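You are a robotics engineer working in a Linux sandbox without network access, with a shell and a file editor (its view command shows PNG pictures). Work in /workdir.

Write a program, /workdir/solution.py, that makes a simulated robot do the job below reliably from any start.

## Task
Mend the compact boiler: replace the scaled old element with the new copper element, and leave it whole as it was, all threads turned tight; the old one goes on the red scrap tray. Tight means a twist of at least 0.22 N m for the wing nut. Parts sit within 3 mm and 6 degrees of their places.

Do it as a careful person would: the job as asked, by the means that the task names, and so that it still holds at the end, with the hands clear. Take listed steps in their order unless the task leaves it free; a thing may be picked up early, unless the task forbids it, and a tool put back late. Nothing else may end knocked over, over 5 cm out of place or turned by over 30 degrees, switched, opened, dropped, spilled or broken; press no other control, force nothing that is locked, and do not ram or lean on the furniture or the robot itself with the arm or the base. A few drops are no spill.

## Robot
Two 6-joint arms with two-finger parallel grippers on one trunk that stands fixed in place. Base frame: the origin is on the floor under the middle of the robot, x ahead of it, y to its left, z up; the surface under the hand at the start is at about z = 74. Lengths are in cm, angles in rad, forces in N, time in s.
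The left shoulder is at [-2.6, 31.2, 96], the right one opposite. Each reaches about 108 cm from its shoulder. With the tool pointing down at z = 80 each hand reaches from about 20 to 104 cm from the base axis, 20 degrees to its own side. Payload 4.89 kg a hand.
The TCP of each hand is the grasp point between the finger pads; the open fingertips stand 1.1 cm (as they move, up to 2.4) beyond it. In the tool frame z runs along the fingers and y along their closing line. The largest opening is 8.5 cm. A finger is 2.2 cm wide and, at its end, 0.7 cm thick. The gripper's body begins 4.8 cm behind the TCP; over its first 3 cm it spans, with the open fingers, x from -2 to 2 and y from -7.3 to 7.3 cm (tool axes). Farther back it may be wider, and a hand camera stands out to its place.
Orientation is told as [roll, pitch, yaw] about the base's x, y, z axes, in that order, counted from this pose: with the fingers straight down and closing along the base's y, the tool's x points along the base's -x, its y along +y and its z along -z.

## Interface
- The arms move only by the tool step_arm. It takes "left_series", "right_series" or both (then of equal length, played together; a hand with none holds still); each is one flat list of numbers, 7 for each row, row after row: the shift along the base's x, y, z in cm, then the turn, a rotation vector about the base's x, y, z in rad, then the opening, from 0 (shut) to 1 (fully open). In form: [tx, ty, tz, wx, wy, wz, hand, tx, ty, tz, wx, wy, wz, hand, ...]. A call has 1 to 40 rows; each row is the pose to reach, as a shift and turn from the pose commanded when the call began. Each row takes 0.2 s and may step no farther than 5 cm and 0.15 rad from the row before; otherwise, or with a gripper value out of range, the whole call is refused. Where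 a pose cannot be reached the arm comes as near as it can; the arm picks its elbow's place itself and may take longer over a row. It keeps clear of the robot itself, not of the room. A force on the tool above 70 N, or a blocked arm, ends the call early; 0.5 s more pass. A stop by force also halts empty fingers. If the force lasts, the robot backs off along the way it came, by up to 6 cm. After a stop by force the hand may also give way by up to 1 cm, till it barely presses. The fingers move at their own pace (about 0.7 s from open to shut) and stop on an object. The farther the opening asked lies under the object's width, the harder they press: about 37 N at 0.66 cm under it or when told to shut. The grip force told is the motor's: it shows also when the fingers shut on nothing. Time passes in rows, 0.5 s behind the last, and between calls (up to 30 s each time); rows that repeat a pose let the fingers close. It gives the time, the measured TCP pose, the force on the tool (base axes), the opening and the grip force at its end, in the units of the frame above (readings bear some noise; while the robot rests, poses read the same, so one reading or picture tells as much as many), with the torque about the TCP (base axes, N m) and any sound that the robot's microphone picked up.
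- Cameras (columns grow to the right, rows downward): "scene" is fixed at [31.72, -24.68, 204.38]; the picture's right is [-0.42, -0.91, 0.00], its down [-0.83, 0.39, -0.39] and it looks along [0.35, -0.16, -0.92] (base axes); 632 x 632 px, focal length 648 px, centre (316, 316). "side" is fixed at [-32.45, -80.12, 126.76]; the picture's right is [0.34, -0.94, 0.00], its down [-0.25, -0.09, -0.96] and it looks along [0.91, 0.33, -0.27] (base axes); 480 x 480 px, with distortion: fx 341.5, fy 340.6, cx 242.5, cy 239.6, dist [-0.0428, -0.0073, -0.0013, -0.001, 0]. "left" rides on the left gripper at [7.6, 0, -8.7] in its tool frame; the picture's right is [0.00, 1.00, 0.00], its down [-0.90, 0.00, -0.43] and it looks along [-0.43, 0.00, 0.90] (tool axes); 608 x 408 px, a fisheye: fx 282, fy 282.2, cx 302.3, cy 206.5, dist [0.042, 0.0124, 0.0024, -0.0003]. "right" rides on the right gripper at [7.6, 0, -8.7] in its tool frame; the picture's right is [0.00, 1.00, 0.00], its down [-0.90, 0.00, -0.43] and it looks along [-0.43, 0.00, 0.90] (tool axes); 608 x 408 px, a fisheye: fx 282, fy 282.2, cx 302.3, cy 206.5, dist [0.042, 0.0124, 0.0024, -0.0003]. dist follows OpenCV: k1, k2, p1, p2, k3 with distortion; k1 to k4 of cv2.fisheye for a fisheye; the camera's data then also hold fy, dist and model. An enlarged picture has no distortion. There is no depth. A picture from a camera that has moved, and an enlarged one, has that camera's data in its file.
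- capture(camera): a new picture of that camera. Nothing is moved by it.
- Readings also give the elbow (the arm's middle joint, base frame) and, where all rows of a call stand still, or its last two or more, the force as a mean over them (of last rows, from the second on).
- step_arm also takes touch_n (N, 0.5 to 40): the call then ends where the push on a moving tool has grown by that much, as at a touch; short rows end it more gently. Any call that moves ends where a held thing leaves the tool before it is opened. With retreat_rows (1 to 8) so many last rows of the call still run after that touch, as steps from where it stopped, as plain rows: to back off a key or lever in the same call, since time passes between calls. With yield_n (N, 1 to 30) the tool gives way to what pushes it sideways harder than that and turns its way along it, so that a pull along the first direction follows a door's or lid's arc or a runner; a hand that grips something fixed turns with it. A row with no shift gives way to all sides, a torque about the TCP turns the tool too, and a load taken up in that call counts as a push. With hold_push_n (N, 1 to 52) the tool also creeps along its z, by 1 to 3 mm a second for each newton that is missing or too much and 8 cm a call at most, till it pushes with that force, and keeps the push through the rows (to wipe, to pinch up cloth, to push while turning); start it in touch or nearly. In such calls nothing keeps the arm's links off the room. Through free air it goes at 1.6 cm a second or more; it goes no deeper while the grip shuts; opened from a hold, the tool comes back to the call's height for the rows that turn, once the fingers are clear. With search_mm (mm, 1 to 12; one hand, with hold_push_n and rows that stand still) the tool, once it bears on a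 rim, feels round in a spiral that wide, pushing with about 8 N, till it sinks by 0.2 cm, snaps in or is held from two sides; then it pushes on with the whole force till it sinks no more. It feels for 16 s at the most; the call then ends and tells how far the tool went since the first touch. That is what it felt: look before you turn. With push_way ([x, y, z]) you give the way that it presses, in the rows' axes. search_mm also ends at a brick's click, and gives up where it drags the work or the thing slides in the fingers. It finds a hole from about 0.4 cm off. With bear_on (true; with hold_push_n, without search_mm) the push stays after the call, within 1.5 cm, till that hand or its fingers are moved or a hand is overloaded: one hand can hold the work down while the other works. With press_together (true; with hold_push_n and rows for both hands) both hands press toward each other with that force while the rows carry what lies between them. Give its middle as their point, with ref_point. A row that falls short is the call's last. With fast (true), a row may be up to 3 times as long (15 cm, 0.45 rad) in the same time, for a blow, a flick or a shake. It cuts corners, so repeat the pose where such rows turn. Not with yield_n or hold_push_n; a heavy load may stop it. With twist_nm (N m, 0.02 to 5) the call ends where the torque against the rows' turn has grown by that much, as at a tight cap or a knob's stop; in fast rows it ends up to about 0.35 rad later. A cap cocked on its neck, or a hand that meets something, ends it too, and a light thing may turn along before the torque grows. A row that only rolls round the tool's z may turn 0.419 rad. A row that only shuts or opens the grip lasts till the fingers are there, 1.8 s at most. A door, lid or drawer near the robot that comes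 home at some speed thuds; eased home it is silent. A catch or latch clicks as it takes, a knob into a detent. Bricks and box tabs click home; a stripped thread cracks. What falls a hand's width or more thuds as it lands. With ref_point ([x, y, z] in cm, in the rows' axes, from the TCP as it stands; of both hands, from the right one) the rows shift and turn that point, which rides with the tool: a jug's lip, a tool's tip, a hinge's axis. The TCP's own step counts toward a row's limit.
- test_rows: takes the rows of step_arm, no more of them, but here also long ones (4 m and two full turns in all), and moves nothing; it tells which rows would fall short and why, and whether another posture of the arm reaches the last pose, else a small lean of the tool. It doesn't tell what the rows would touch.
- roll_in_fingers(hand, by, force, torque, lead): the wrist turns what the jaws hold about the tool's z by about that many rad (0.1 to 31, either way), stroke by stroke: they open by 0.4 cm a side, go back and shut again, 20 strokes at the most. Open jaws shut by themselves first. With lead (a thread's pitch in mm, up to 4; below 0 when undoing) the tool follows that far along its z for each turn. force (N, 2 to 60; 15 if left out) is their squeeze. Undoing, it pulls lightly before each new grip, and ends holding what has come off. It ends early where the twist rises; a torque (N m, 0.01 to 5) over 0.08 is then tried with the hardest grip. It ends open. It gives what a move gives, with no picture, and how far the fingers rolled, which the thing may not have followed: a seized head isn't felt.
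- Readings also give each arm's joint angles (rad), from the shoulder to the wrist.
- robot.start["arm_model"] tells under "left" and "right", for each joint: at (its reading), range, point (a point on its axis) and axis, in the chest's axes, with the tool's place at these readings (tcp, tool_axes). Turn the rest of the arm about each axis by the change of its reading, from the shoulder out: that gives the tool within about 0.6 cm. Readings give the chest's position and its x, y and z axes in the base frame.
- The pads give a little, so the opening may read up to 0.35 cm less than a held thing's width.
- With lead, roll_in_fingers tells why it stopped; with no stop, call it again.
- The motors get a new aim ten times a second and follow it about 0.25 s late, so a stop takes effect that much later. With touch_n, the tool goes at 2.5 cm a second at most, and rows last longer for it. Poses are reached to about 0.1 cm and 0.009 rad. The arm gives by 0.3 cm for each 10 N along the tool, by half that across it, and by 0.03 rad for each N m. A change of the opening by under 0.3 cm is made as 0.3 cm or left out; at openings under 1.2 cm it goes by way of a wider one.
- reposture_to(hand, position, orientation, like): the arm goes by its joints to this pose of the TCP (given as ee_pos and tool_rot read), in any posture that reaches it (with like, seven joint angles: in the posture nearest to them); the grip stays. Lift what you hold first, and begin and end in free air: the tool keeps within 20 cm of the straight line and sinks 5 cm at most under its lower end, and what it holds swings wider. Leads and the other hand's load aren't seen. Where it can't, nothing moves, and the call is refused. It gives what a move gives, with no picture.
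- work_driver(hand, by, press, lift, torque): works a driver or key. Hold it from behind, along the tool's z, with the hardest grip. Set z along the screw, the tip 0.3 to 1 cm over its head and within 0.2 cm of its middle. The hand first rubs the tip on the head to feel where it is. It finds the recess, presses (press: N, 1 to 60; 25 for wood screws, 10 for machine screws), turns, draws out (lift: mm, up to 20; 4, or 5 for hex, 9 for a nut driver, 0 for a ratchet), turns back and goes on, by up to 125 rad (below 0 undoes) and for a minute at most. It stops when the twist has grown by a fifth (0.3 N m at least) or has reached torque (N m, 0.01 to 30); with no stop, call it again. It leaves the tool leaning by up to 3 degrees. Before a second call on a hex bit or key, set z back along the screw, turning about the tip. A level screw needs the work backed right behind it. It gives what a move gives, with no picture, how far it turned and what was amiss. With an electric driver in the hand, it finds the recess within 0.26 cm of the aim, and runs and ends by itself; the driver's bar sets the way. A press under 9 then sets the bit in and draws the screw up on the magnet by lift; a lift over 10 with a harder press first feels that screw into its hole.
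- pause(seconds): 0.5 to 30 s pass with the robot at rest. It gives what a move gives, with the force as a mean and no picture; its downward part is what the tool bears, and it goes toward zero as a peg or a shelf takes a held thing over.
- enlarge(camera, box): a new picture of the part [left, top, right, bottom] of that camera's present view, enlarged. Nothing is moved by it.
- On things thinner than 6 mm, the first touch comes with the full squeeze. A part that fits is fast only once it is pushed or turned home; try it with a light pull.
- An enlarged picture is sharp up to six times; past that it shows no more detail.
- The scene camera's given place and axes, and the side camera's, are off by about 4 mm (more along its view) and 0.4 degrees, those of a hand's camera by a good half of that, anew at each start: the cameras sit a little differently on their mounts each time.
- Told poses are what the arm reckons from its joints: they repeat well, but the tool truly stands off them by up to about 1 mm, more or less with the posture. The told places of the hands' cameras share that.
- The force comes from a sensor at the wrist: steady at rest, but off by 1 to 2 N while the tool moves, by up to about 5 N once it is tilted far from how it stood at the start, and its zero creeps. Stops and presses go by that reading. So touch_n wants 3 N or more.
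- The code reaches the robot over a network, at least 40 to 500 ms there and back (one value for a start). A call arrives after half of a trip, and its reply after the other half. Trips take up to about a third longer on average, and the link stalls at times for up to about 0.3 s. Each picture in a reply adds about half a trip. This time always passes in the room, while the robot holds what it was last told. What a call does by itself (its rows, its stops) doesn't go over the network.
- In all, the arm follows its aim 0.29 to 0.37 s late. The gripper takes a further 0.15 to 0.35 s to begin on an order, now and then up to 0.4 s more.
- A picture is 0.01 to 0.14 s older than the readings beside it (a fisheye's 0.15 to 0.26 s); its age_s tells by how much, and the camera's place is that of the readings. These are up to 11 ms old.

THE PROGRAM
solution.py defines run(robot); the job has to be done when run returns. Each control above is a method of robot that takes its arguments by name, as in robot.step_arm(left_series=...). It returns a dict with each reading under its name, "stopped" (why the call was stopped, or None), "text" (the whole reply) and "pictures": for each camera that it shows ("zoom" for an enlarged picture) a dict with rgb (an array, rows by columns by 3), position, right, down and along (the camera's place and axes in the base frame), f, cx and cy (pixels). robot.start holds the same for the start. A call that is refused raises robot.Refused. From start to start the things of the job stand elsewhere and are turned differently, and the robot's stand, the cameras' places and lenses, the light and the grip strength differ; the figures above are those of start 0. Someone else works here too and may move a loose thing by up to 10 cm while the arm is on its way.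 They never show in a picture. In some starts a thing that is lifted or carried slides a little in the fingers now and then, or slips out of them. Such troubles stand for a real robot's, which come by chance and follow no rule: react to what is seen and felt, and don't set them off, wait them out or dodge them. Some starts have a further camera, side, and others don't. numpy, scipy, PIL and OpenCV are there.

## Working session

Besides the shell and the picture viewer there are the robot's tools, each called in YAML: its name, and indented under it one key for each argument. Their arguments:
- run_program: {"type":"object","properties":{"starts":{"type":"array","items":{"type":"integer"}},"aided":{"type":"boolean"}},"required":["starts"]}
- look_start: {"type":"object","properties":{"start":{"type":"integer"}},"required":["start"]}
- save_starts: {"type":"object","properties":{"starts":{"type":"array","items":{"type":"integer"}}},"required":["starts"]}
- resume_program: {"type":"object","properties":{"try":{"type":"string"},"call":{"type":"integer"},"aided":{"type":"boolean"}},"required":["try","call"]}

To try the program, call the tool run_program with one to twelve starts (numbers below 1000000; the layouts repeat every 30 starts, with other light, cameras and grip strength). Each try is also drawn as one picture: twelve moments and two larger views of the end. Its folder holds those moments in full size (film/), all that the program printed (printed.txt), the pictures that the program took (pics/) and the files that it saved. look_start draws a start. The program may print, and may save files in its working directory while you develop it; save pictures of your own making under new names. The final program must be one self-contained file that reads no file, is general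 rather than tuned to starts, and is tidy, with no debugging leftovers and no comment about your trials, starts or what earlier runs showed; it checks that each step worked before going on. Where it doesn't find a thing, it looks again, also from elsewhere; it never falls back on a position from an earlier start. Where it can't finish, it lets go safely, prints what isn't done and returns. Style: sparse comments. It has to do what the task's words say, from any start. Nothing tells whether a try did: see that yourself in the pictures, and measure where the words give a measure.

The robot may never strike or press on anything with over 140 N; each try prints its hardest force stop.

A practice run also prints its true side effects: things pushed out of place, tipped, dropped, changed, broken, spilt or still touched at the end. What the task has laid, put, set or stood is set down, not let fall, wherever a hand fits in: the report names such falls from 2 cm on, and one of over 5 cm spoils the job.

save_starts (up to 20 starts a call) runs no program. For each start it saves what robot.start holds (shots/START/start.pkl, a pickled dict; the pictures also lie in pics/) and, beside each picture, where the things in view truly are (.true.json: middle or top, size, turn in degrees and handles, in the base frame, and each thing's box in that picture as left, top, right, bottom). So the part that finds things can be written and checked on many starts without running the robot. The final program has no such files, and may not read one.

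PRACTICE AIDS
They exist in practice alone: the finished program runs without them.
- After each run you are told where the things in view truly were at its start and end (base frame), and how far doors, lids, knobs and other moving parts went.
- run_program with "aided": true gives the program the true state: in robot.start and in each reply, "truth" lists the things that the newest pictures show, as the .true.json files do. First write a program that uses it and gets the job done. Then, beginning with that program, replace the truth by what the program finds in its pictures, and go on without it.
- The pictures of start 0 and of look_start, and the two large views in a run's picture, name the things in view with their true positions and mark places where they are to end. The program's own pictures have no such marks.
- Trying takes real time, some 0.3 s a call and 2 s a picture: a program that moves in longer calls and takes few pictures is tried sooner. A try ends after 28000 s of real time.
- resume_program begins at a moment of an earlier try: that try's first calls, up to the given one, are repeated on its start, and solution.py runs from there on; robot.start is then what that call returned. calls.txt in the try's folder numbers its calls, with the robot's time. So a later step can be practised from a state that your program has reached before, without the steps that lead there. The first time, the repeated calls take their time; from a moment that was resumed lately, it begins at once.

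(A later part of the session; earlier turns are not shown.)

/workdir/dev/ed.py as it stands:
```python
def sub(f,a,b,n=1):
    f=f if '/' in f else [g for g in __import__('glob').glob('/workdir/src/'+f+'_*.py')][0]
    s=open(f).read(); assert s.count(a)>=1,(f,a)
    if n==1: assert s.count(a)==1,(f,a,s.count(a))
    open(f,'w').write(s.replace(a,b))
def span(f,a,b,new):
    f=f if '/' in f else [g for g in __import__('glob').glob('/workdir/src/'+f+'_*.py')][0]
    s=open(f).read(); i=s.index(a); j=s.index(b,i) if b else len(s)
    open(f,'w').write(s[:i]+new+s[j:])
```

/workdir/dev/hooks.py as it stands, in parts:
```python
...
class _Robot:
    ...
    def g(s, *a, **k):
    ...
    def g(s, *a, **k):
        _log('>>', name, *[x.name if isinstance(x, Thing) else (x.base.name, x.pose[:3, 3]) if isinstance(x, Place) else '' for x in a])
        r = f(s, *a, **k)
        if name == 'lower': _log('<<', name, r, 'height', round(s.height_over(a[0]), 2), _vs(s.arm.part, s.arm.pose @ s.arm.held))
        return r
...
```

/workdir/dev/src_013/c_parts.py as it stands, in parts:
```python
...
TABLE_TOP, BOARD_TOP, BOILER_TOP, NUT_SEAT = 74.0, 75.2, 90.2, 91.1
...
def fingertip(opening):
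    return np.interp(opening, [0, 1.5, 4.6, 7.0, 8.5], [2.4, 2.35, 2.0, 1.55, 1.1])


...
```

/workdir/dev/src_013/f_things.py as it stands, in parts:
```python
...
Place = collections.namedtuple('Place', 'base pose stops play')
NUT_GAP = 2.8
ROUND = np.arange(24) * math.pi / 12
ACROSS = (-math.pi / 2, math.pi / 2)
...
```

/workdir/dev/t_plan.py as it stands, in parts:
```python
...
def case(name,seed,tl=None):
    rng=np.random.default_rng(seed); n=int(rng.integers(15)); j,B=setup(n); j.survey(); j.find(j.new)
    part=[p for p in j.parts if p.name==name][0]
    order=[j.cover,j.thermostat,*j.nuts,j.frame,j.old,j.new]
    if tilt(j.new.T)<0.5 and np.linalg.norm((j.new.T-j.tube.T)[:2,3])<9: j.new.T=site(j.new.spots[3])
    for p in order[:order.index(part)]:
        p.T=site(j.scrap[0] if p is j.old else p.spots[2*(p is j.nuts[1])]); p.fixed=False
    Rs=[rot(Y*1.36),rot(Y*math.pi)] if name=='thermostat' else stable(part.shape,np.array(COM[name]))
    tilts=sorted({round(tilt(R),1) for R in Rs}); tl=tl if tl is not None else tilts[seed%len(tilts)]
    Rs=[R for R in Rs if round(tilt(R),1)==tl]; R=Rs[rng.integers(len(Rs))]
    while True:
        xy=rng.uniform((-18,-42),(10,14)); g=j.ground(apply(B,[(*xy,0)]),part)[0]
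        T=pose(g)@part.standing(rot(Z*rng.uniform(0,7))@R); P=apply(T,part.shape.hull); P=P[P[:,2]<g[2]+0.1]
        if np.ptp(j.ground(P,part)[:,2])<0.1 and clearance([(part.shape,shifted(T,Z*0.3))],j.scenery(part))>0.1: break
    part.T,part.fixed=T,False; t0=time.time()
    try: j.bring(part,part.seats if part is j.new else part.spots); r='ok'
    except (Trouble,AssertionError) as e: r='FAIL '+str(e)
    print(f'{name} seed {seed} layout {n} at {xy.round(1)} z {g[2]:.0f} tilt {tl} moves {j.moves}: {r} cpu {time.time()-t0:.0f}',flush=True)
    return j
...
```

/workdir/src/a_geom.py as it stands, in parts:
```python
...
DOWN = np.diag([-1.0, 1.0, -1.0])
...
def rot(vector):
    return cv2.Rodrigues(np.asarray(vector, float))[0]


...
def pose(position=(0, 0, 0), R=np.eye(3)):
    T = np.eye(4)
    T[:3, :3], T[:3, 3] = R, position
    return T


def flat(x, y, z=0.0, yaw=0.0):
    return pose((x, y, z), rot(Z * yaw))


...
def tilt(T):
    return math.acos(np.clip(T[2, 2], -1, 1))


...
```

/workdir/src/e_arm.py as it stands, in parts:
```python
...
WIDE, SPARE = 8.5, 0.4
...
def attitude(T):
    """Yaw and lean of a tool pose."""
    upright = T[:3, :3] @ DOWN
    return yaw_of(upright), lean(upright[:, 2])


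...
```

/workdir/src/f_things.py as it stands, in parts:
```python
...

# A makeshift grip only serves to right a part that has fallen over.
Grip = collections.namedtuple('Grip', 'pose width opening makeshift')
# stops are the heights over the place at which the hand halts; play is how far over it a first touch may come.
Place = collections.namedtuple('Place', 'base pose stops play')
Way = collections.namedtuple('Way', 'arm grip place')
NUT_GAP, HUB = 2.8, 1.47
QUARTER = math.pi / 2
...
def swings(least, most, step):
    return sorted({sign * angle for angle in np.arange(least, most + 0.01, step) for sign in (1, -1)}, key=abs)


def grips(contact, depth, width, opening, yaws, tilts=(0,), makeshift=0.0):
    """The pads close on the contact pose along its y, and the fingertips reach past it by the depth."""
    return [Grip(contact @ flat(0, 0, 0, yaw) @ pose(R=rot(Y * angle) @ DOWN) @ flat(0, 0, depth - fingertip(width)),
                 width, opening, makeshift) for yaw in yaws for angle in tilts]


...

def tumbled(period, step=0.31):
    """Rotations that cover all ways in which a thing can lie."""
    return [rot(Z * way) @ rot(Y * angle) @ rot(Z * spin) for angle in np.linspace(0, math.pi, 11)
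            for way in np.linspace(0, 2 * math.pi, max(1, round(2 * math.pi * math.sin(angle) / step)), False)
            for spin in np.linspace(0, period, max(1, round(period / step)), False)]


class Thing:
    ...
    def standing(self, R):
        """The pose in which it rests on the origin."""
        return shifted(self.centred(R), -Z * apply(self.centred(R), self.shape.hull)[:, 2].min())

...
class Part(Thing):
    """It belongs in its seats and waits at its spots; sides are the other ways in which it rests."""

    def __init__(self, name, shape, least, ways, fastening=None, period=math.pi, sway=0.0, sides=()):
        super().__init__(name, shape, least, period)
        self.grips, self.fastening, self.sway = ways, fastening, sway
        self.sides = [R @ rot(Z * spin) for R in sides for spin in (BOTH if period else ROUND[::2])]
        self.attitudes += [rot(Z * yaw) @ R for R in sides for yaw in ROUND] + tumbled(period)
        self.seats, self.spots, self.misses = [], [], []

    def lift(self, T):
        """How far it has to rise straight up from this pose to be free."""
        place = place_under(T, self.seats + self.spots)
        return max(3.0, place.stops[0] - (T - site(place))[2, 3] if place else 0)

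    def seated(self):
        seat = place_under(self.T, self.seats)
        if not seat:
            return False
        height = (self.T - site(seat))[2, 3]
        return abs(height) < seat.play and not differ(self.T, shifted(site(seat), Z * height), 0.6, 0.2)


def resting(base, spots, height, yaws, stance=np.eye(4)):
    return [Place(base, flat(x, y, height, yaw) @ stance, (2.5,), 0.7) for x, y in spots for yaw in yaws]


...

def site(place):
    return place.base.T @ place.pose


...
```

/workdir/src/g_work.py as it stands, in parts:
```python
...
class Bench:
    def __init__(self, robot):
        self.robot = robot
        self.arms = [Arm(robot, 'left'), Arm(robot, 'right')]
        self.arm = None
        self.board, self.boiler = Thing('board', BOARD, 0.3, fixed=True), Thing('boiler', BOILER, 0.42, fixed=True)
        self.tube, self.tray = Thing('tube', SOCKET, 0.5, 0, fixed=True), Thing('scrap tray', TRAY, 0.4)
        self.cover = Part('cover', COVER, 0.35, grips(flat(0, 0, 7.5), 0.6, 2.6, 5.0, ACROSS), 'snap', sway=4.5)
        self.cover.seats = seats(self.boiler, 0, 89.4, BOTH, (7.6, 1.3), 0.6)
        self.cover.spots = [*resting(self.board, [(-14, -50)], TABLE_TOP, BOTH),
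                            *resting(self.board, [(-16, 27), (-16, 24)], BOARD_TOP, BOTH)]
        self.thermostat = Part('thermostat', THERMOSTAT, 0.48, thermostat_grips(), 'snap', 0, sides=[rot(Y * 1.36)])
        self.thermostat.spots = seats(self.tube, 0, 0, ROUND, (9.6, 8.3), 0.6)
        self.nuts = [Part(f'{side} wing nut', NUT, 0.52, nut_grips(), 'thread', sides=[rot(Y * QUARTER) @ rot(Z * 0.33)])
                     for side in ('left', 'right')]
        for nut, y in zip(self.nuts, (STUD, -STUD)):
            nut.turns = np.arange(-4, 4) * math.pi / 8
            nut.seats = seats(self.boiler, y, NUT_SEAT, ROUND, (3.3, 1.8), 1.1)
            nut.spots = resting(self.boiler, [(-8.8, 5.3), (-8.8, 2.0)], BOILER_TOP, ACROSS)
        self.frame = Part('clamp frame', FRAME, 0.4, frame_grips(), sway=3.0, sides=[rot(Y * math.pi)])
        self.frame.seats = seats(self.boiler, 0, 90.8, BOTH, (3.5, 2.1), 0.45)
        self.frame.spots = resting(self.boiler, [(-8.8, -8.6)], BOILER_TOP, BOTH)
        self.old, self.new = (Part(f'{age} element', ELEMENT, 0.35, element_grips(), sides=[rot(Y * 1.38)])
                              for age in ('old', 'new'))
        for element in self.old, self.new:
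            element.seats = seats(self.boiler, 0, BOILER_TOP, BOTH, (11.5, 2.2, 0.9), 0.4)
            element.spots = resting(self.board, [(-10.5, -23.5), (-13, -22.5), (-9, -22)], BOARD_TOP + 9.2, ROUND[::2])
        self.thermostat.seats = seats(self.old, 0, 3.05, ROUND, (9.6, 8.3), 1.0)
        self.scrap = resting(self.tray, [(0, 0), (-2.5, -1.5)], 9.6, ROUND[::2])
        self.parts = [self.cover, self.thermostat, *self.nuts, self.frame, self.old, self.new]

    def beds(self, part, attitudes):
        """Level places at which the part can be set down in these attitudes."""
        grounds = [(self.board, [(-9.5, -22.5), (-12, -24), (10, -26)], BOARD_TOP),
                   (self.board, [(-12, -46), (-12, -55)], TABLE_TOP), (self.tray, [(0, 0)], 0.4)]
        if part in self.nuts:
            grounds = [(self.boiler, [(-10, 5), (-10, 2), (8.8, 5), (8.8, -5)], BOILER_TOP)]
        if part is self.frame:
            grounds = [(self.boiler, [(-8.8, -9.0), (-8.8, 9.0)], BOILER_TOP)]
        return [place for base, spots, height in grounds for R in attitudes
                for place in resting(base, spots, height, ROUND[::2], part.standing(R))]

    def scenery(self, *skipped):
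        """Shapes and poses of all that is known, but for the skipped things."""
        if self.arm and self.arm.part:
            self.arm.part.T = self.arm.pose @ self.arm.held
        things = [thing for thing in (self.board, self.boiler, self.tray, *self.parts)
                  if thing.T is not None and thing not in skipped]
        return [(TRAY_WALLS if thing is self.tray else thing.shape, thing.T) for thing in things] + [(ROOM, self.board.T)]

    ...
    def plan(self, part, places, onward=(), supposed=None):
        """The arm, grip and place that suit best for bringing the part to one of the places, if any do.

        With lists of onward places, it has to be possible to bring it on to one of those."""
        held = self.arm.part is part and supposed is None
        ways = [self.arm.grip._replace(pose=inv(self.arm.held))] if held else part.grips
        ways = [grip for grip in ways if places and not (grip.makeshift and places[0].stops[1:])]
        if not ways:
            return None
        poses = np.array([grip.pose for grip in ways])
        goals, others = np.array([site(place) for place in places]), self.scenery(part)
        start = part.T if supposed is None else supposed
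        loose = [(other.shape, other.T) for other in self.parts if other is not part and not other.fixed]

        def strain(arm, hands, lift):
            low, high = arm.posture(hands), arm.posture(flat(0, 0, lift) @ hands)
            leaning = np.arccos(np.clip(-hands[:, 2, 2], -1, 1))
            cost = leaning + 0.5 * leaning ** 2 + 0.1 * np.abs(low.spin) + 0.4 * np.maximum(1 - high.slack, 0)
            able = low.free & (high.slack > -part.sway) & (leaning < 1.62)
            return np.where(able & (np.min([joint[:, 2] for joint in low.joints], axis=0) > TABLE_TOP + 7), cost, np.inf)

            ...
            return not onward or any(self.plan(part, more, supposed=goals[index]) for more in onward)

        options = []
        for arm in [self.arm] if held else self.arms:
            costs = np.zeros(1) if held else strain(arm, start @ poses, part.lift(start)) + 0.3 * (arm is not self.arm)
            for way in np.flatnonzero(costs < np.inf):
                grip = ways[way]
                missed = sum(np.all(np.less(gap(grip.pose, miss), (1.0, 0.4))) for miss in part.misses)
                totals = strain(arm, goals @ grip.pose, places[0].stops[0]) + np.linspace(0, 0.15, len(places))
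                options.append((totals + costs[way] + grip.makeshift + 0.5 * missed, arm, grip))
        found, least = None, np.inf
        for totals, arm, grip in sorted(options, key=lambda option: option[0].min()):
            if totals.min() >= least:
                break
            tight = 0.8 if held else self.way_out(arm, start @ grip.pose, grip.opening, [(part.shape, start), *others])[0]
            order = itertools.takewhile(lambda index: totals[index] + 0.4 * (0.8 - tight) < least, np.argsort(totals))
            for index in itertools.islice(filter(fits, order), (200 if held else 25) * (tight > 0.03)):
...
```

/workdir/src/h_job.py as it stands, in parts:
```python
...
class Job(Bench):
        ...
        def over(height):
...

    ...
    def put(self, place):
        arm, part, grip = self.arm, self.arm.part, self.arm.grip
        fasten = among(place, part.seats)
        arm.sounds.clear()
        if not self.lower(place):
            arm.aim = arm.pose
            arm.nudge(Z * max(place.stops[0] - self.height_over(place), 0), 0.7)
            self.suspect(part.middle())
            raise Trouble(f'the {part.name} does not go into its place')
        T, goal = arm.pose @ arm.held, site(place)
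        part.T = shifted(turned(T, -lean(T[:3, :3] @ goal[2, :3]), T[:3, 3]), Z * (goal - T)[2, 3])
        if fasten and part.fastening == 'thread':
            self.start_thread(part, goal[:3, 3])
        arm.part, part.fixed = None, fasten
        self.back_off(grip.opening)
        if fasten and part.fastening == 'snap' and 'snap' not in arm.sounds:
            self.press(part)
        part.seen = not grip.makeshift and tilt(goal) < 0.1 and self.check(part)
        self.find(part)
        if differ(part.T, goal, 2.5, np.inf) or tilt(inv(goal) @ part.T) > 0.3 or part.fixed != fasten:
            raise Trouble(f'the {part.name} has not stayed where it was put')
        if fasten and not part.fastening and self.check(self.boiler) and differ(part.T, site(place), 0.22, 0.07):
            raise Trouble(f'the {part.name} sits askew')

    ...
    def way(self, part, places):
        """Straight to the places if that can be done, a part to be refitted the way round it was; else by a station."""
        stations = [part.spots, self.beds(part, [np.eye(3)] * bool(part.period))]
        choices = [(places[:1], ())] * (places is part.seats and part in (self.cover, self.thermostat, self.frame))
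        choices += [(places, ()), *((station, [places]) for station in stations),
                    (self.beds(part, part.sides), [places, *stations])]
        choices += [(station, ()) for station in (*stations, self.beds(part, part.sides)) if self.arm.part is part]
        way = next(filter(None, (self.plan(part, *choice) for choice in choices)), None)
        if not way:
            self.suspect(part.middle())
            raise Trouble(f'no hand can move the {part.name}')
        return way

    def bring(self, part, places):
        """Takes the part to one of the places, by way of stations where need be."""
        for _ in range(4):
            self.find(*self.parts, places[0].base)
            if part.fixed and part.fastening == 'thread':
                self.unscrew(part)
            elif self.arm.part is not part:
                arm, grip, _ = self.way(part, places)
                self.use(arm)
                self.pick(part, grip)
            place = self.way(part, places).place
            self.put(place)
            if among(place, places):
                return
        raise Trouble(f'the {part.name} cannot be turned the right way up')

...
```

```bash
cd /workdir && grep -n -B7 -A1 "left the" runs/013_start7/log.txt | cut -c1-250; cat runs/013_start7/printed.txt | head -8
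```

```text
40-[  38   94.4]    l n=4 {'touch_n': 6} p=[-0.14  0.14 96.27] r=[ 0.   -0.15 -0.43] f=[-0.2 -0.1  0.1] tz=0.04 w=5.64 g=0.0 
41-[  39   95.6]    l n=2 {'touch_n': 6} p=[-0.11  0.15 95.57] r=[-0.   -0.14 -0.43] f=[-0.3 -0.4  0.2] tz=0.01 w=5.64 g=0.0 
42-[  40   97.9]    l n=1  p=[-0.16  0.08 95.56] r=[-0.01 -0.14 -0.43] f=[-3.9 -0.8  0. ] tz=0.03 w=3.96 g=42.1 
43-[  41  100.5]    l n=9  p=[-0.11  0.08 98.53] r=[-0.   -0.15 -0.43] f=[-0.8 -0.1 -0.5] tz=0.01 w=3.96 g=42.9 heard: pop
44-[  42  102.9]    l n=8  p=[ -0.13   0.11 105.14] r=[-0.   -0.15 -0.43] f=[-0.6 -0.3 -0.4] tz=0.02 w=3.92 g=42.0 
45-[  42  102.9] >> put ('tube', array([0., 0., 0.]))
46-[  42  102.9] >> lower ('tube', array([0., 0., 0.]))
47:[  43  107.5]    l n=20  p=[-10.37 -33.01  95.44] r=[ 0.   -0.15 -0.43] f=[-0.5 -0.4  0.1] tz=0.05 w=2.44 g=1.9 heard: thud | stopped in row 20 (left hand): the held thing left the tool; the commanded pose is now the measured one
48-[  43  107.5] PRINT Trying again: the thermostat slipped out of the fingers.
--
371-[ 325  872.9]    l n=4 {'touch_n': 6} p=[-10.31 -32.86  86.69] r=[ 0.   -0.15 -0.96] f=[-0.3 -0.5 -0.2] tz=0.02 w=5.6 g=0.0 
372-[ 326  874.1]    l n=2 {'touch_n': 6} p=[-10.19 -32.9   85.83] r=[-0.01 -0.15 -0.95] f=[ 0.2 -0.5 -0.1] tz=0.01 w=5.6 g=0.2 
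373-[ 327  875.7]    l n=1  p=[-10.23 -32.86  85.82] r=[-0.01 -0.15 -0.95] f=[ 0.  -0.5 -0.3] tz=0.01 w=3.96 g=43.2 
374-[ 328  878.3]    l n=9  p=[-10.24 -32.89  88.82] r=[-0.01 -0.15 -0.95] f=[-0.2 -0.8 -1.3] tz=-0.01 w=3.96 g=42.6 
375-[ 329  880.8]    l n=8  p=[-10.24 -32.9   95.4 ] r=[-0.01 -0.15 -0.95] f=[-0.1 -0.9 -1.3] tz=-0.01 w=3.96 g=43.1 
376-[ 329  880.8] >> put ('new element', array([0.  , 0.  , 3.05]))
377-[ 329  880.8] >> lower ('new element', array([0.  , 0.  , 3.05]))
378:[ 330  883.6]    l n=20  p=[ -6.09 -19.73 105.17] r=[-0.   -0.13 -0.54] f=[-0.2 -1.1 -0.7] tz=0.03 w=0.0 g=31.7 heard: thud | stopped in row 10 (left hand): the held thing left the tool; the commanded pose is now the measured one
379-[ 330  883.6] PRINT Trying again: the thermostat slipped out of the fingers.
[43 107.5] Trying again: the thermostat slipped out of the fingers.
[330 883.6] Trying again: the thermostat slipped out of the fingers.
[374 1006.8] Trying again: the thermostat was not found.
[420 1130.7] Trying again: the thermostat was not found.
[468 1259.0] Trying again: the thermostat was not found.
[468 1259.0]  File "solution.py", line 1330, in g
    r = f(s, *a, **k)
  File "solution.py", line 898, in locate
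```

```bash
cd /workdir && PYTHONPATH=dev python - <<'P'
from ed import *
sub('f','''# A makeshift grip only serves to right a part that has fallen over.
Grip = collections.namedtuple('Grip', 'pose width opening makeshift')''','''# A grip that costs MAKESHIFT or more only serves to right a part that has fallen over.
Grip = collections.namedtuple('Grip', 'pose width opening cost')''')
sub('f','NUT_GAP, HUB = 2.8, 1.47','NUT_GAP, HUB, MAKESHIFT = 2.8, 1.47, 0.3')
span('f','def grips(contact','def tumbled(','''def grips(contact, depth, width, opening, yaws, tilts=(0,), cost=0.0):
    """The pads close on the contact pose along its y, and the fingertips reach past it by the depth."""
    return [Grip(contact @ flat(0, 0, 0, yaw) @ pose(R=rot(Y * angle) @ DOWN) @ flat(0, 0, depth - fingertip(width)),
                 width, opening, cost) for yaw in yaws for angle in tilts]


def thermostat_grips():
    found = grips(flat(0, 0, 1.0), 1.5, 4.0, 5.4, ROUND, swings(0, 0.6, 0.15))
    found += grips(flat(0, 0, 1.0), 0.9, 4.0, 5.4, ROUND, swings(0, 2.6, 0.2), 0.25)
    for yaw in ROUND:
        found += grips(flat(0, 0, 0, yaw) @ pose((1.2, 0, 1.0), SIDEWAYS), 0.6, 1.97, 3.4, BOTH, cost=0.8)
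    for height in -2.2, -6.0:
        found += grips(flat(0, 0, height), 0.5, 0.6, 2.2, ROUND, swings(0.9, 3.0, 0.35), 0.6 - height / 10)
    return found


def nut_grips():
    found = [grip for angle in swings(0, 0.2, 0.1)
             for grip in grips(flat(0, 0, 0.6 + abs(angle)), 0.35, HUB, NUT_GAP, ACROSS, (angle,))]
    found += grips(flat(0, 0, 0.55), 0.3, HUB, 2.4, ACROSS, swings(0.4, 3.0, 0.26), 0.3)
    found += grips(flat(0, 0, 1.6), 0.5, 3.55, 4.5, BOTH, swings(0, 3.0, 0.2), 0.5)
    for depth in 0.45, 0.25, 0.05:
        found += grips(flat(0, 0, 1.6), depth, 3.45, 4.4, [yaw + roll for yaw in BOTH for roll in (-0.33, 0.33)],
                       swings(0.77, 2.2, 0.2), 1.1 - depth)
    for y in -1.3, 1.3:
        found += grips(flat(0, y, 1.5), 0.35, 0.36, 1.6, ACROSS, swings(0, 3.0, 0.26), 1.0)
    return found


def frame_grips():
    found = grips(flat(0, 0, 0.8), 0.55, 5.6, 7.0, ACROSS)
    for y in -4.5, 0, 4.5:
        found += grips(flat(0, y, 0.7), 0.4, 5.6, 7.0, ACROSS, swings(0, math.pi, math.pi / 10), 0.5)
    return found


def element_grips():
    found = grips(flat(0, 0, 2.1), 1.25, 2.16, 3.6, ROUND, swings(0, 0.15, 0.15))
    found += grips(flat(0, 0, 2.15), 0.8, 2.16, 3.6, ROUND, swings(0, 0.6, 0.15), 0.15)
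    for quarter in range(4):
        side = flat(0, 0, 0, quarter * QUARTER)
        found += grips(side @ pose((4.9 if quarter % 2 else 2.7, 0, 0.25), SIDEWAYS), 1.0, 0.5, 2.6, BOTH,
                       swings(0, 0.9, 0.15), 0.3)
    for height in -4.5, -6.6:
        found += grips(flat(0, 0, height), 1.8, 6.7, WIDE, BOTH, swings(1.0, 3.1, 0.15), 0.6)
        for y in -2.9, 2.9:
            found += grips(flat(0, y, height), 1.0, 3.46, 5.2, ACROSS, swings(1.0, 3.1, 0.15), 0.6)
    return found


''')
sub('f','''    """It belongs in its seats and waits at its spots; sides are the other ways in which it rests."""''','''    """It belongs in its seats and waits at its spots; set down on its sides, it is on the way to being upright."""''')
sub('f','''        self.sides = [R @ rot(Z * spin) for R in sides for spin in (BOTH if period else ROUND[::2])]
''','''        self.sides = sides
''')
sub('g','''    def beds(self, part, attitudes):
        """Level places at which the part can be set down in these attitudes."""''','''    def beds(self, part, R):
        """Level places at which the part can be set down in this attitude."""''')
sub('g','''        return [place for base, spots, height in grounds for R in attitudes
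                for place in resting(base, spots, height, ROUND[::2], part.standing(R))]''','''        return [place for base, spots, height in grounds for spin in (BOTH if part.period else ROUND)
                for place in resting(base, spots, height, ROUND[::2], part.standing(R @ rot(Z * spin)))]''')
sub('g',"(self.board, [(-9.5, -22.5), (-12, -24), (10, -26)], BOARD_TOP)","(self.board, [(-11, -23), (10, -26), (-14, 22)], BOARD_TOP)")
sub('g',"0, sides=[rot(Y * 1.36)])","0,\n                               sides=[rot(Y * 1.36), rot(Y * 1.9)])")
sub('g',"'thread', sides=[rot(Y * QUARTER) @ rot(Z * 0.33)])\n                     for side","'thread',\n                          sides=[np.eye(3), *(rot(Y * angle) @ rot(Z * roll) for angle in (0.5, QUARTER) for roll in (-0.33, 0.33))])\n                     for side")
sub('g',"sway=3.0, sides=[rot(Y * math.pi)])","sway=3.0, sides=[np.eye(3)])")
sub('g',"sides=[rot(Y * 1.38)])","\n                                   sides=[np.eye(3), rot(Y * 1.38), rot(Y * 1.8)])")
sub('g',"'snap', sway=4.5)","'snap', sway=4.5)")
sub('g','not (grip.makeshift and places[0].stops[1:])','not (grip.cost >= MAKESHIFT and places[0].stops[1:])')
sub('g','grip.makeshift','grip.cost')
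sub('h','not grip.makeshift and','grip.cost < MAKESHIFT and')
span('h','        stations = [part.spots','        way = next(','''        held = self.arm.part is part
        stations = [part.spots, *(self.beds(part, R) for R in part.sides if held or tilt(R) < max(tilt(part.T) - 0.3, 0.1))]
        stations.append(self.beds(part, part.T[:3, :3]))
        choices = [(places[:1], ())] * (places is part.seats and part in (self.cover, self.thermostat, self.frame))
        choices += [(places, ()), *((station, [places, *stations[:rank]]) for rank, station in enumerate(stations))]
        choices += [(station, ()) for station in stations]
''')
sub('h','for _ in range(4):\n            self.find','for _ in range(5):\n            self.find')
P
export OMP_NUM_THREADS=1; (timeout 550 python dev/t_plan.py thermostat 0 24 > /tmp/p1.txt 2>&1 &) ; timeout 550 python dev/t_plan.py "new element" 0 24 > /tmp/p2.txt 2>&1; sleep 5; cat /tmp/p1.txt /tmp/p2.txt
```

```text
thermostat seed 0 layout 12 at [ -7.1 -34.4] z 75 tilt 1.4 moves 2: ok cpu 2
thermostat seed 1 layout 7 at [  8.6 -33.9] z 75 tilt 3.1 moves 3: ok cpu 3
thermostat seed 2 layout 12 at [-16.5 -26.6] z 75 tilt 1.4 moves 1: ok cpu 0
thermostat seed 3 layout 12 at [-15.4 -17.7] z 75 tilt 3.1 moves 2: ok cpu 2
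thermostat seed 4 layout 10 at [  7.3 -15.3] z 75 tilt 1.4 moves 0: FAIL no hand can move the thermostat cpu 1
thermostat seed 5 layout 10 at [9.3 8.3] z 90 tilt 3.1 moves 2: ok cpu 3
thermostat seed 6 layout 6 at [ -8.4 -21.3] z 75 tilt 1.4 moves 1: ok cpu 0
thermostat seed 7 layout 14 at [-9.6  6.9] z 90 tilt 3.1 moves 2: ok cpu 2
thermostat seed 8 layout 10 at [  9.6 -24.2] z 75 tilt 1.4 moves 1: ok cpu 0
thermostat seed 9 layout 6 at [-10.   -8.2] z 90 tilt 3.1 moves 2: ok cpu 2
thermostat seed 10 layout 11 at [ -3.6 -34.4] z 75 tilt 1.4 moves 1: ok cpu 1
thermostat seed 11 layout 2 at [ -2.5 -14.9] z 75 tilt 3.1 moves 2: ok cpu 2
thermostat seed 12 layout 9 at [ -8.2 -29.1] z 75 tilt 1.4 moves 2: ok cpu 2
thermostat seed 13 layout 13 at [-15.8  11. ] z 75 tilt 3.1 moves 1: FAIL there is no clear way for the hand cpu 3
thermostat seed 14 layout 2 at [ -9.6 -16.1] z 75 tilt 1.4 moves 2: ok cpu 2
thermostat seed 15 layout 13 at [ -8.3 -16.4] z 75 tilt 3.1 moves 3: ok cpu 6
thermostat seed 16 layout 8 at [ -0.6 -40.8] z 74 tilt 1.4 moves 2: ok cpu 2
thermostat seed 17 layout 11 at [-12.  -20.4] z 75 tilt 3.1 moves 2: ok cpu 2
thermostat seed 18 layout 13 at [-11.3  10.7] z 90 tilt 1.4 moves 1: ok cpu 0
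thermostat seed 19 layout 8 at [-9.3 -1.8] z 90 tilt 3.1 moves 2: ok cpu 2
thermostat seed 20 layout 13 at [ -0.1 -26.9] z 75 tilt 1.4 moves 0: FAIL no hand can move the thermostat cpu 2
thermostat seed 21 layout 4 at [-14.9  11.7] z 75 tilt 3.1 moves 2: ok cpu 3
thermostat seed 22 layout 11 at [ -8.8 -29.9] z 75 tilt 1.4 moves 1: ok cpu 0
thermostat seed 23 layout 0 at [ -0.  -34.8] z 75 tilt 3.1 moves 2: ok cpu 3
new element seed 0 layout 12 at [ -8.5 -20.1] z 75 tilt 0.0 moves 1: ok cpu 0
new element seed 1 layout 7 at [ -9.3 -18.3] z 75 tilt 1.3 moves 3: ok cpu 2
new element seed 2 layout 12 at [-12.8 -22.6] z 75 tilt 1.4 moves 1: ok cpu 0
new element seed 3 layout 12 at [ -9.6 -24.4] z 75 tilt 2.4 moves 3: ok cpu 2
new element seed 4 layout 10 at [ 9.1 10. ] z 90 tilt 3.1 moves 3: ok cpu 8
new element seed 5 layout 10 at [9.3 8.3] z 90 tilt 0.0 moves 1: ok cpu 0
new element seed 6 layout 6 at [ -8.4 -21.3] z 75 tilt 1.3 moves 1: ok cpu 0
new element seed 7 layout 14 at [ -9.5 -26.4] z 75 tilt 1.4 moves 2: ok cpu 1
new element seed 8 layout 10 at [ -7.6 -26.1] z 75 tilt 2.4 moves 3: ok cpu 3
new element seed 9 layout 6 at [ 7.6 -2.3] z 90 tilt 3.1 moves 3: ok cpu 2
new element seed 10 layout 11 at [ -9.  -26.2] z 75 tilt 0.0 moves 1: ok cpu 0
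new element seed 11 layout 2 at [  9.9 -16.3] z 75 tilt 1.3 moves 0: FAIL no hand can move the new element cpu 2
new element seed 12 layout 9 at [-10.8 -18.7] z 75 tilt 1.4 moves 1: ok cpu 0
new element seed 13 layout 13 at [ -9.1 -24.5] z 75 tilt 2.4 moves 4: ok cpu 11
new element seed 14 layout 2 at [9.9 5.3] z 90 tilt 3.1 moves 3: ok cpu 8
new element seed 15 layout 13 at [9.3 1.4] z 90 tilt 0.0 moves 1: ok cpu 0
new element seed 16 layout 8 at [ -8.2 -24.1] z 75 tilt 1.3 moves 2: ok cpu 1
new element seed 17 layout 11 at [-12.  -20.4] z 75 tilt 1.4 moves 2: ok cpu 2
new element seed 18 layout 13 at [-14.3 -21. ] z 75 tilt 2.4 moves 3: ok cpu 4
new element seed 19 layout 8 at [ -3.6 -36.6] z 75 tilt 3.1 moves 3: ok cpu 2
new element seed 20 layout 13 at [-15.5 -15.8] z 75 tilt 0.0 moves 1: ok cpu 0
new element seed 21 layout 4 at [ -8.5 -17.3] z 75 tilt 1.3 moves 3: ok cpu 6
new element seed 22 layout 11 at [ -7. -21.] z 75 tilt 1.4 moves 1: ok cpu 0
new element seed 23 layout 0 at [ -6.4 -22.4] z 75 tilt 2.4 moves 3: ok cpu 10
```

```bash
cd /workdir && export OMP_NUM_THREADS=1; (timeout 550 python dev/t_plan.py "left wing nut" 0 24 > /tmp/p1.txt 2>&1 &) ; timeout 550 python dev/t_plan.py "clamp frame" 0 10 > /tmp/p2.txt 2>&1; python dev/t_plan.py thermostat 13 14 v;  sleep 5; cat /tmp/p1.txt /tmp/p2.txt
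```

```text
thermostat seed 13 layout 13 at [-15.8  11. ] z 75 tilt 3.1 moves 1: FAIL there is no clear way for the hand cpu 3
left wing nut seed 0 layout 12 at [  4.8 -41.8] z 74 tilt 0.0 moves 1: ok cpu 0
left wing nut seed 1 layout 7 at [  8.6 -33.9] z 75 tilt 0.8 moves 0: FAIL no hand can move the left wing nut cpu 0
left wing nut seed 2 layout 12 at [-9.6  3.6] z 90 tilt 1.6 moves 1: ok cpu 0
left wing nut seed 3 layout 12 at [-15.4 -17.7] z 75 tilt 2.1 moves 0: FAIL no hand can move the left wing nut cpu 2
left wing nut seed 4 layout 10 at [  7.3 -15.3] z 75 tilt 3.1 moves 0: FAIL no hand can move the left wing nut cpu 0
left wing nut seed 5 layout 10 at [-16.5 -20.5] z 75 tilt 0.0 moves 1: ok cpu 0
left wing nut seed 6 layout 6 at [ -8.4 -21.3] z 75 tilt 0.8 moves 1: ok cpu 0
left wing nut seed 7 layout 14 at [7.1 1.4] z 90 tilt 1.6 moves 0: FAIL no hand can move the left wing nut cpu 1
left wing nut seed 8 layout 10 at [  9.6 -24.2] z 75 tilt 2.1 moves 0: FAIL no hand can move the left wing nut cpu 1
clamp frame seed 0 layout 12 at [ -7.3 -23.8] z 75 tilt 0.0 moves 1: ok cpu 0
clamp frame seed 1 layout 7 at [  6.5 -15.6] z 75 tilt 1.6 moves 0: FAIL no hand can move the clamp frame cpu 0
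clamp frame seed 2 layout 12 at [-12.8 -22.6] z 75 tilt 3.1 moves 5: FAIL the clamp frame cannot be turned the right way up cpu 62
clamp frame seed 3 layout 12 at [ -8.2 -22.5] z 75 tilt 0.0 moves 1: ok cpu 0
clamp frame seed 4 layout 10 at [  0.9 -15.3] z 75 tilt 1.6 moves 0: FAIL no hand can move the clamp frame cpu 0
clamp frame seed 5 layout 10 at [  8.8 -24.2] z 75 tilt 3.1 moves 5: FAIL the clamp frame cannot be turned the right way up cpu 60
clamp frame seed 6 layout 6 at [ -8.4 -21.3] z 75 tilt 0.0 moves 1: ok cpu 0
clamp frame seed 7 layout 14 at [ -5.7 -28.6] z 75 tilt 1.6 moves 0: FAIL no hand can move the clamp frame cpu 0
clamp frame seed 8 layout 10 at [  3.9 -25.7] z 75 tilt 3.1 moves 5: FAIL the clamp frame cannot be turned the right way up cpu 57
clamp frame seed 9 layout 6 at [-13.9 -21.3] z 75 tilt 0.0 moves 1: ok cpu 0
```

```bash
cd /workdir && pkill -f t_plan; PYTHONPATH=dev python - <<'P'
from ed import *
span('f','    found += grips(flat(0, 0, 1.6), 0.5, 3.55','    for y in -1.3, 1.3','''    for depth, roll in itertools.product((0.5, 0.3, 0.12), (0, -0.33, 0.33)):
        found += grips(flat(0, 0, 1.6, roll), depth, 3.5, 4.5, BOTH, swings(0, 3.0, 0.175), 1.0 - depth + abs(roll))
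''')
span('g','    def beds(','    def scenery(','''    def beds(self, part, R):
        """Level places at which the part can be set down in this attitude."""
        grounds = [(self.board, [(-11, -23), (10, -26), (-14, 22)], BOARD_TOP),
                   (self.board, [(-12, -46), (-12, -55)], TABLE_TOP), (self.tray, [(0, 0)], 0.4)]
        if part in self.nuts:
            grounds = [(self.boiler, [(-9.3, 5), (-9.3, 2), (-9.3, -1)], BOILER_TOP + more) for more in (0, 0.5, 1.0)]
        if part is self.frame:
            grounds = [(self.boiler, [(-10.5, -8.3)], BOILER_TOP)]
        return [place for base, spots, height in grounds for spin in (BOTH if part.period else ROUND)
                for place in resting(base, spots, height, ROUND[::2], part.standing(R @ rot(Z * spin)))]

''')
span('g','        self.cover.spots = [','        self.thermostat = ','''        self.cover.spots = [*resting(self.board, [(-16, 24), (-16, 27)], BOARD_TOP, BOTH),
                            *resting(self.board, [(-14, -50)], TABLE_TOP, BOTH, cost=1.0)]
''')
sub('f',"'base pose stops play')","'base pose stops play cost')")
span('f','def resting(','def site(','''def resting(base, spots, height, yaws, stance=np.eye(4), cost=0.0):
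    return [Place(base, flat(x, y, height, yaw) @ stance, (2.5,), 0.7, cost + 0.05 * rank)
            for rank, (x, y) in enumerate(spots) for yaw in yaws]


def seats(base, y, height, yaws, stops, play, cost=0.0):
    """All turns but the first have that cost."""
    return [Place(base, flat(0, y, height, yaw), stops, play, cost * bool(yaw)) for yaw in yaws]


''')
sub('g','(7.6, 1.3), 0.6)','(7.6, 1.3), 0.6, 0.4)')
sub('g','(3.5, 2.1), 0.45)','(3.5, 2.1), 0.45, 0.4)')
sub('g','(9.6, 8.3), 1.0)','(9.6, 8.3), 1.0, 0.2)')
sub('g','''        grounds = [(self.boiler, [(-9.3, 5), (-9.3, 2), (-9.3, -1)], BOILER_TOP + more) for more in (0, 0.5, 1.0)]''','''        grounds = [(self.boiler, [(-9.3, 5), (-9.3, 2), (-9.3, -1)], BOILER_TOP)]''')
sub('g','''                for place in resting(base, spots, height, ROUND[::2], part.standing(R @ rot(Z * spin)))]''','''                for more in ((0, 0.5, 1.0) if part in self.nuts else (0,))
                for place in resting(base, spots, height + more, ROUND[::2], part.standing(R @ rot(Z * spin)), more)]''')
sub('g',' + np.linspace(0, 0.15, len(places))',' + prices')
sub('g','''        start = part.T if supposed is None else supposed
''','''        start, prices = part.T if supposed is None else supposed, np.array([place.cost for place in places])
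''')
span('h','        choices = [(places[:1]','        choices += [(station, ())','''        choices = [(places, ()), *((station, [places, *stations[:rank]]) for rank, station in enumerate(stations))]
''')
sub('dev/t_plan.py','''        xy=rng.uniform((-18,-42),(10,14));''','''        xy=rng.uniform((-17,-10),(3,10)) if 'nut' in name else rng.uniform((-18,-42),(10,14));''')
sub('dev/t_plan.py','j.scenery(part))>0.1: break','j.scenery(part))>0.1 and (g[2]>90.1 or g[2]<80 or seed%3==0): break')
P
export OMP_NUM_THREADS=1; (timeout 400 python dev/t_plan.py "left wing nut" 0 25 v > /tmp/p1.txt 2>&1 &) ; timeout 300 python dev/t_plan.py "clamp frame" 2 6 v > /tmp/p2.txt 2>&1; sleep 60; cat /tmp/p1.txt /tmp/p2.txt
```

```text
   left wing nut   left  pick lean 0.20 spin -0.13 slack 33.5 | put (-8.8,5.3) tilt 0.0 lean 0.20 spin  0.25 slack 23.5 w 1.47
left wing nut seed 0 layout 12 at [-16.3   4.6] z 75 tilt 0.0 moves 1: ok cpu 0
   left wing nut   left  pick lean 0.57 spin  1.00 slack  5.9 | put (-8.8,5.3) tilt 0.0 lean 0.26 spin  0.15 slack 23.9 w 0.36
left wing nut seed 1 layout 7 at [-10.8  -1.5] z 90 tilt 0.8 moves 1: ok cpu 0
   left wing nut   left  pick lean 0.35 spin  0.96 slack 15.4 | put (-8.8,2.0) tilt 0.0 lean 1.22 spin -0.92 slack 34.0 w 3.5
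left wing nut seed 2 layout 12 at [-11.    6.3] z 90 tilt 1.6 moves 1: ok cpu 1
   left wing nut   left  pick lean 0.15 spin  0.54 slack 27.6 | put (-9.3,5.5) tilt 0.5 lean 1.45 spin  0.42 slack 12.9 w 3.5
   left wing nut   left  pick lean 0.34 spin  1.63 slack 13.1 | put (-8.8,5.3) tilt 0.0 lean 0.18 spin -1.27 slack 16.2 w 3.5
left wing nut seed 3 layout 12 at [-15.1  -1.3] z 75 tilt 2.1 moves 2: ok cpu 1
   left wing nut   right pick lean 0.34 spin -0.19 slack  2.5 | put (-10.2,4.5) tilt 1.6 lean 1.23 spin -0.06 slack 28.8 w 3.5
   left wing nut   right pick lean 0.17 spin -0.12 slack  4.3 | put (-9.3,5.0) tilt 0.0 lean 1.40 spin  0.05 slack 29.4 w 3.5
   left wing nut   right pick lean 0.00 spin  1.44 slack  9.5 | put (-8.8,5.3) tilt 0.0 lean 0.00 spin -0.65 slack  8.9 w 1.47
left wing nut seed 4 layout 10 at [-7.1  0. ] z 90 tilt 3.1 moves 3: ok cpu 3
   left wing nut   right pick lean 0.18 spin -0.68 slack 25.3 | put (-8.8,5.3) tilt 0.0 lean 0.18 spin  0.96 slack 12.2 w 3.5
left wing nut seed 5 layout 10 at [-15.9  -2.3] z 75 tilt 0.0 moves 1: ok cpu 0
   left wing nut   left  pick lean 0.57 spin  1.24 slack 27.2 | put (-8.8,5.3) tilt 0.0 lean 0.26 spin  0.16 slack 13.1 w 0.36
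left wing nut seed 6 layout 6 at [-10.1  -2.6] z 90 tilt 0.8 moves 1: ok cpu 0
   left wing nut   left  pick lean 0.35 spin -0.24 slack 29.6 | put (-8.8,5.3) tilt 0.0 lean 1.22 spin  0.40 slack  5.6 w 3.5
left wing nut seed 7 layout 14 at [-11.    7.5] z 90 tilt 1.6 moves 1: ok cpu 0
   left wing nut   left  pick lean 0.15 spin -2.36 slack  9.0 | put (-9.7,4.7) tilt 0.5 lean 1.45 spin  0.22 slack 25.4 w 3.5
   left wing nut   left  pick lean 0.34 spin  0.22 slack  4.2 | put (-8.8,5.3) tilt 0.0 lean 0.18 spin -1.52 slack 10.9 w 3.5
left wing nut seed 8 layout 10 at [-9.5 -7.9] z 90 tilt 2.1 moves 2: ok cpu 2
left wing nut seed 9 layout 6 at [-2.7  8.3] z 89 tilt 3.1 moves 0: FAIL no hand can move the left wing nut cpu 2
   left wing nut   left  pick lean 0.00 spin  0.35 slack  8.4 | put (-8.8,5.3) tilt 0.0 lean 0.00 spin -0.07 slack 12.5 w 1.47
left wing nut seed 10 layout 11 at [-6.7 -7.3] z 90 tilt 0.0 moves 1: ok cpu 0
   left wing nut   right pick lean 0.57 spin  1.23 slack  6.6 | put (-8.8,5.3) tilt 0.0 lean 0.26 spin -0.72 slack 10.7 w 0.36
left wing nut seed 11 layout 2 at [-7.  2.] z 90 tilt 0.8 moves 1: ok cpu 0
   left wing nut   right pick lean 0.35 spin -1.27 slack 21.5 | put (-9.3,5.0) tilt 0.0 lean 1.22 spin  0.06 slack 33.2 w 3.5
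   left wing nut   right pick lean 0.00 spin  1.35 slack 11.6 | put (-8.8,5.3) tilt 0.0 lean 0.00 spin -0.74 slack 11.1 w 1.47
left wing nut seed 12 layout 9 at [-10.   -5.4] z 90 tilt 1.6 moves 2: ok cpu 1
left wing nut seed 13 layout 13 at [-15.5   8.9] z 75 tilt 2.1 moves 0: FAIL no hand can move the left wing nut cpu 3
   left wing nut   right pick lean 0.34 spin -0.92 slack  3.1 | put (-10.2,4.5) tilt 1.6 lean 1.23 spin -0.07 slack 25.0 w 3.5
   left wing nut   left  pick lean 0.52 spin  0.46 slack  0.9 | put (-8.8,5.3) tilt 0.0 lean 1.05 spin -1.36 slack 24.1 w 3.5
left wing nut seed 14 layout 2 at [-9.8  4.1] z 90 tilt 3.1 moves 2: ok cpu 2
   left wing nut   right pick lean 0.00 spin -1.20 slack 12.2 | put (-8.8,5.3) tilt 0.0 lean 0.00 spin -0.78 slack  6.7 w 1.47
left wing nut seed 15 layout 13 at [-10.1  -0.9] z 90 tilt 0.0 moves 1: ok cpu 0
   left wing nut   left  pick lean 0.57 spin  1.06 slack 28.2 | put (-8.8,5.3) tilt 0.0 lean 0.26 spin  0.01 slack 14.3 w 0.36
left wing nut seed 16 layout 8 at [-8.4 -8.1] z 90 tilt 0.8 moves 1: ok cpu 0
   left wing nut   left  pick lean 0.70 spin -1.01 slack 28.2 | put (-8.8,5.3) tilt 0.0 lean 0.88 spin  0.73 slack  4.9 w 3.5
left wing nut seed 17 layout 11 at [-9.8  7.2] z 90 tilt 1.6 moves 1: ok cpu 0
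   left wing nut   right pick lean 0.15 spin -0.16 slack  3.8 | put (-9.7,4.7) tilt 0.5 lean 1.45 spin  0.04 slack 18.0 w 3.5
   left wing nut   right pick lean 0.16 spin -0.60 slack  4.9 | put (-8.8,5.3) tilt 0.0 lean 0.52 spin  0.85 slack 17.6 w 3.5
left wing nut seed 18 layout 13 at [-10.7   4.7] z 90 tilt 2.1 moves 2: ok cpu 1
   left wing nut   left  pick lean 0.34 spin -1.01 slack 19.3 | put (-10.4,5.0) tilt 1.6 lean 1.23 spin  0.01 slack 44.4 w 3.5
   left wing nut   left  pick lean 0.70 spin  0.01 slack  4.9 | put (-8.8,5.3) tilt 0.0 lean 0.88 spin -1.54 slack 33.4 w 3.5
left wing nut seed 19 layout 8 at [-10.8   4.4] z 90 tilt 3.1 moves 2: ok cpu 3
   left wing nut   right pick lean 0.00 spin -1.14 slack 15.7 | put (-8.8,5.3) tilt 0.0 lean 0.00 spin -0.78 slack  6.7 w 1.47
left wing nut seed 20 layout 13 at [-7.8 -7.6] z 90 tilt 0.0 moves 1: ok cpu 0
left wing nut seed 21 layout 4 at [-14.8   9.2] z 75 tilt 0.8 moves 0: FAIL no hand can move the left wing nut cpu 4
   left wing nut   left  pick lean 0.70 spin -0.01 slack 29.7 | put (-8.8,5.3) tilt 0.0 lean 0.88 spin -0.88 slack  2.2 w 3.5
left wing nut seed 22 layout 11 at [-7.8  9.8] z 90 tilt 1.6 moves 1: ok cpu 0
   left wing nut   right pick lean 0.15 spin -2.67 slack 26.6 | put (-9.7,4.7) tilt 0.5 lean 1.45 spin  0.05 slack 28.3 w 3.5
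   left wing nut   right pick lean 0.34 spin -0.50 slack  6.7 | put (-8.8,5.3) tilt 0.0 lean 0.18 spin  0.91 slack 19.5 w 3.5
left wing nut seed 23 layout 0 at [-8.7 -3. ] z 90 tilt 2.1 moves 2: ok cpu 1
   left wing nut   left  pick lean 0.34 spin  0.17 slack  6.9 | put (-10.4,5.0) tilt 1.6 lean 1.23 spin  0.02 slack 37.4 w 3.5
   left wing nut   left  pick lean 0.52 spin  0.03 slack  2.6 | put (-8.8,5.3) tilt 0.0 lean 1.05 spin -1.48 slack 28.7 w 3.5
left wing nut seed 24 layout 5 at [-8.9  1.5] z 90 tilt 3.1 moves 2: ok cpu 2
   clamp frame     left  pick lean 0.00 spin -0.59 slack  9.2 | put (-10.5,-8.3) tilt 3.1 lean 0.00 spin -0.19 slack 13.6 w 5.6
   clamp frame     left  pick lean 0.00 spin -0.18 slack  9.2 | put (-10.5,-8.3) tilt 3.1 lean 0.00 spin -0.13 slack  9.2 w 5.6
   clamp frame     left  pick lean 0.00 spin -0.13 slack  9.2 | put (-10.5,-8.3) tilt 3.1 lean 0.00 spin -0.08 slack  9.2 w 5.6
   clamp frame     left  pick lean 0.00 spin -0.08 slack  9.2 | put (-10.5,-8.3) tilt 3.1 lean 0.00 spin -0.03 slack  9.2 w 5.6
   clamp frame     left  pick lean 0.00 spin -0.03 slack  9.2 | put (-10.5,-8.3) tilt 3.1 lean 0.00 spin  0.02 slack  9.3 w 5.6
clamp frame seed 2 layout 12 at [-12.8 -22.6] z 75 tilt 3.1 moves 5: FAIL the clamp frame cannot be turned the right way up cpu 75
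   clamp frame     left  pick lean 0.00 spin -0.80 slack  2.3 | put (-8.8,-8.6) tilt 0.0 lean 0.00 spin -1.10 slack  9.5 w 5.6
clamp frame seed 3 layout 12 at [ -8.2 -22.5] z 75 tilt 0.0 moves 1: ok cpu 0
clamp frame seed 4 layout 10 at [  0.9 -15.3] z 75 tilt 1.6 moves 0: FAIL no hand can move the clamp frame cpu 0
   clamp frame     right pick lean 0.31 spin  1.23 slack 12.5 | put (-10.5,-8.3) tilt 3.1 lean 0.31 spin  0.19 slack 15.1 w 5.6
   clamp frame     right pick lean 0.00 spin  0.22 slack 23.7 | put (-10.5,-8.3) tilt 3.1 lean 0.00 spin -0.06 slack 23.5 w 5.6
   clamp frame     right pick lean 0.00 spin -0.06 slack 23.5 | put (-10.5,-8.3) tilt 3.1 lean 0.00 spin  0.22 slack 23.7 w 5.6
   clamp frame     right pick lean 0.00 spin  0.22 slack 23.7 | put (-10.5,-8.3) tilt 3.1 lean 0.00 spin -0.06 slack 23.5 w 5.6
   clamp frame     right pick lean 0.00 spin -0.06 slack 23.5 | put (-10.5,-8.3) tilt 3.1 lean 0.00 spin  0.22 slack 23.7 w 5.6
clamp frame seed 5 layout 10 at [  8.8 -24.2] z 75 tilt 3.1 moves 5: FAIL the clamp frame cannot be turned the right way up cpu 65
```

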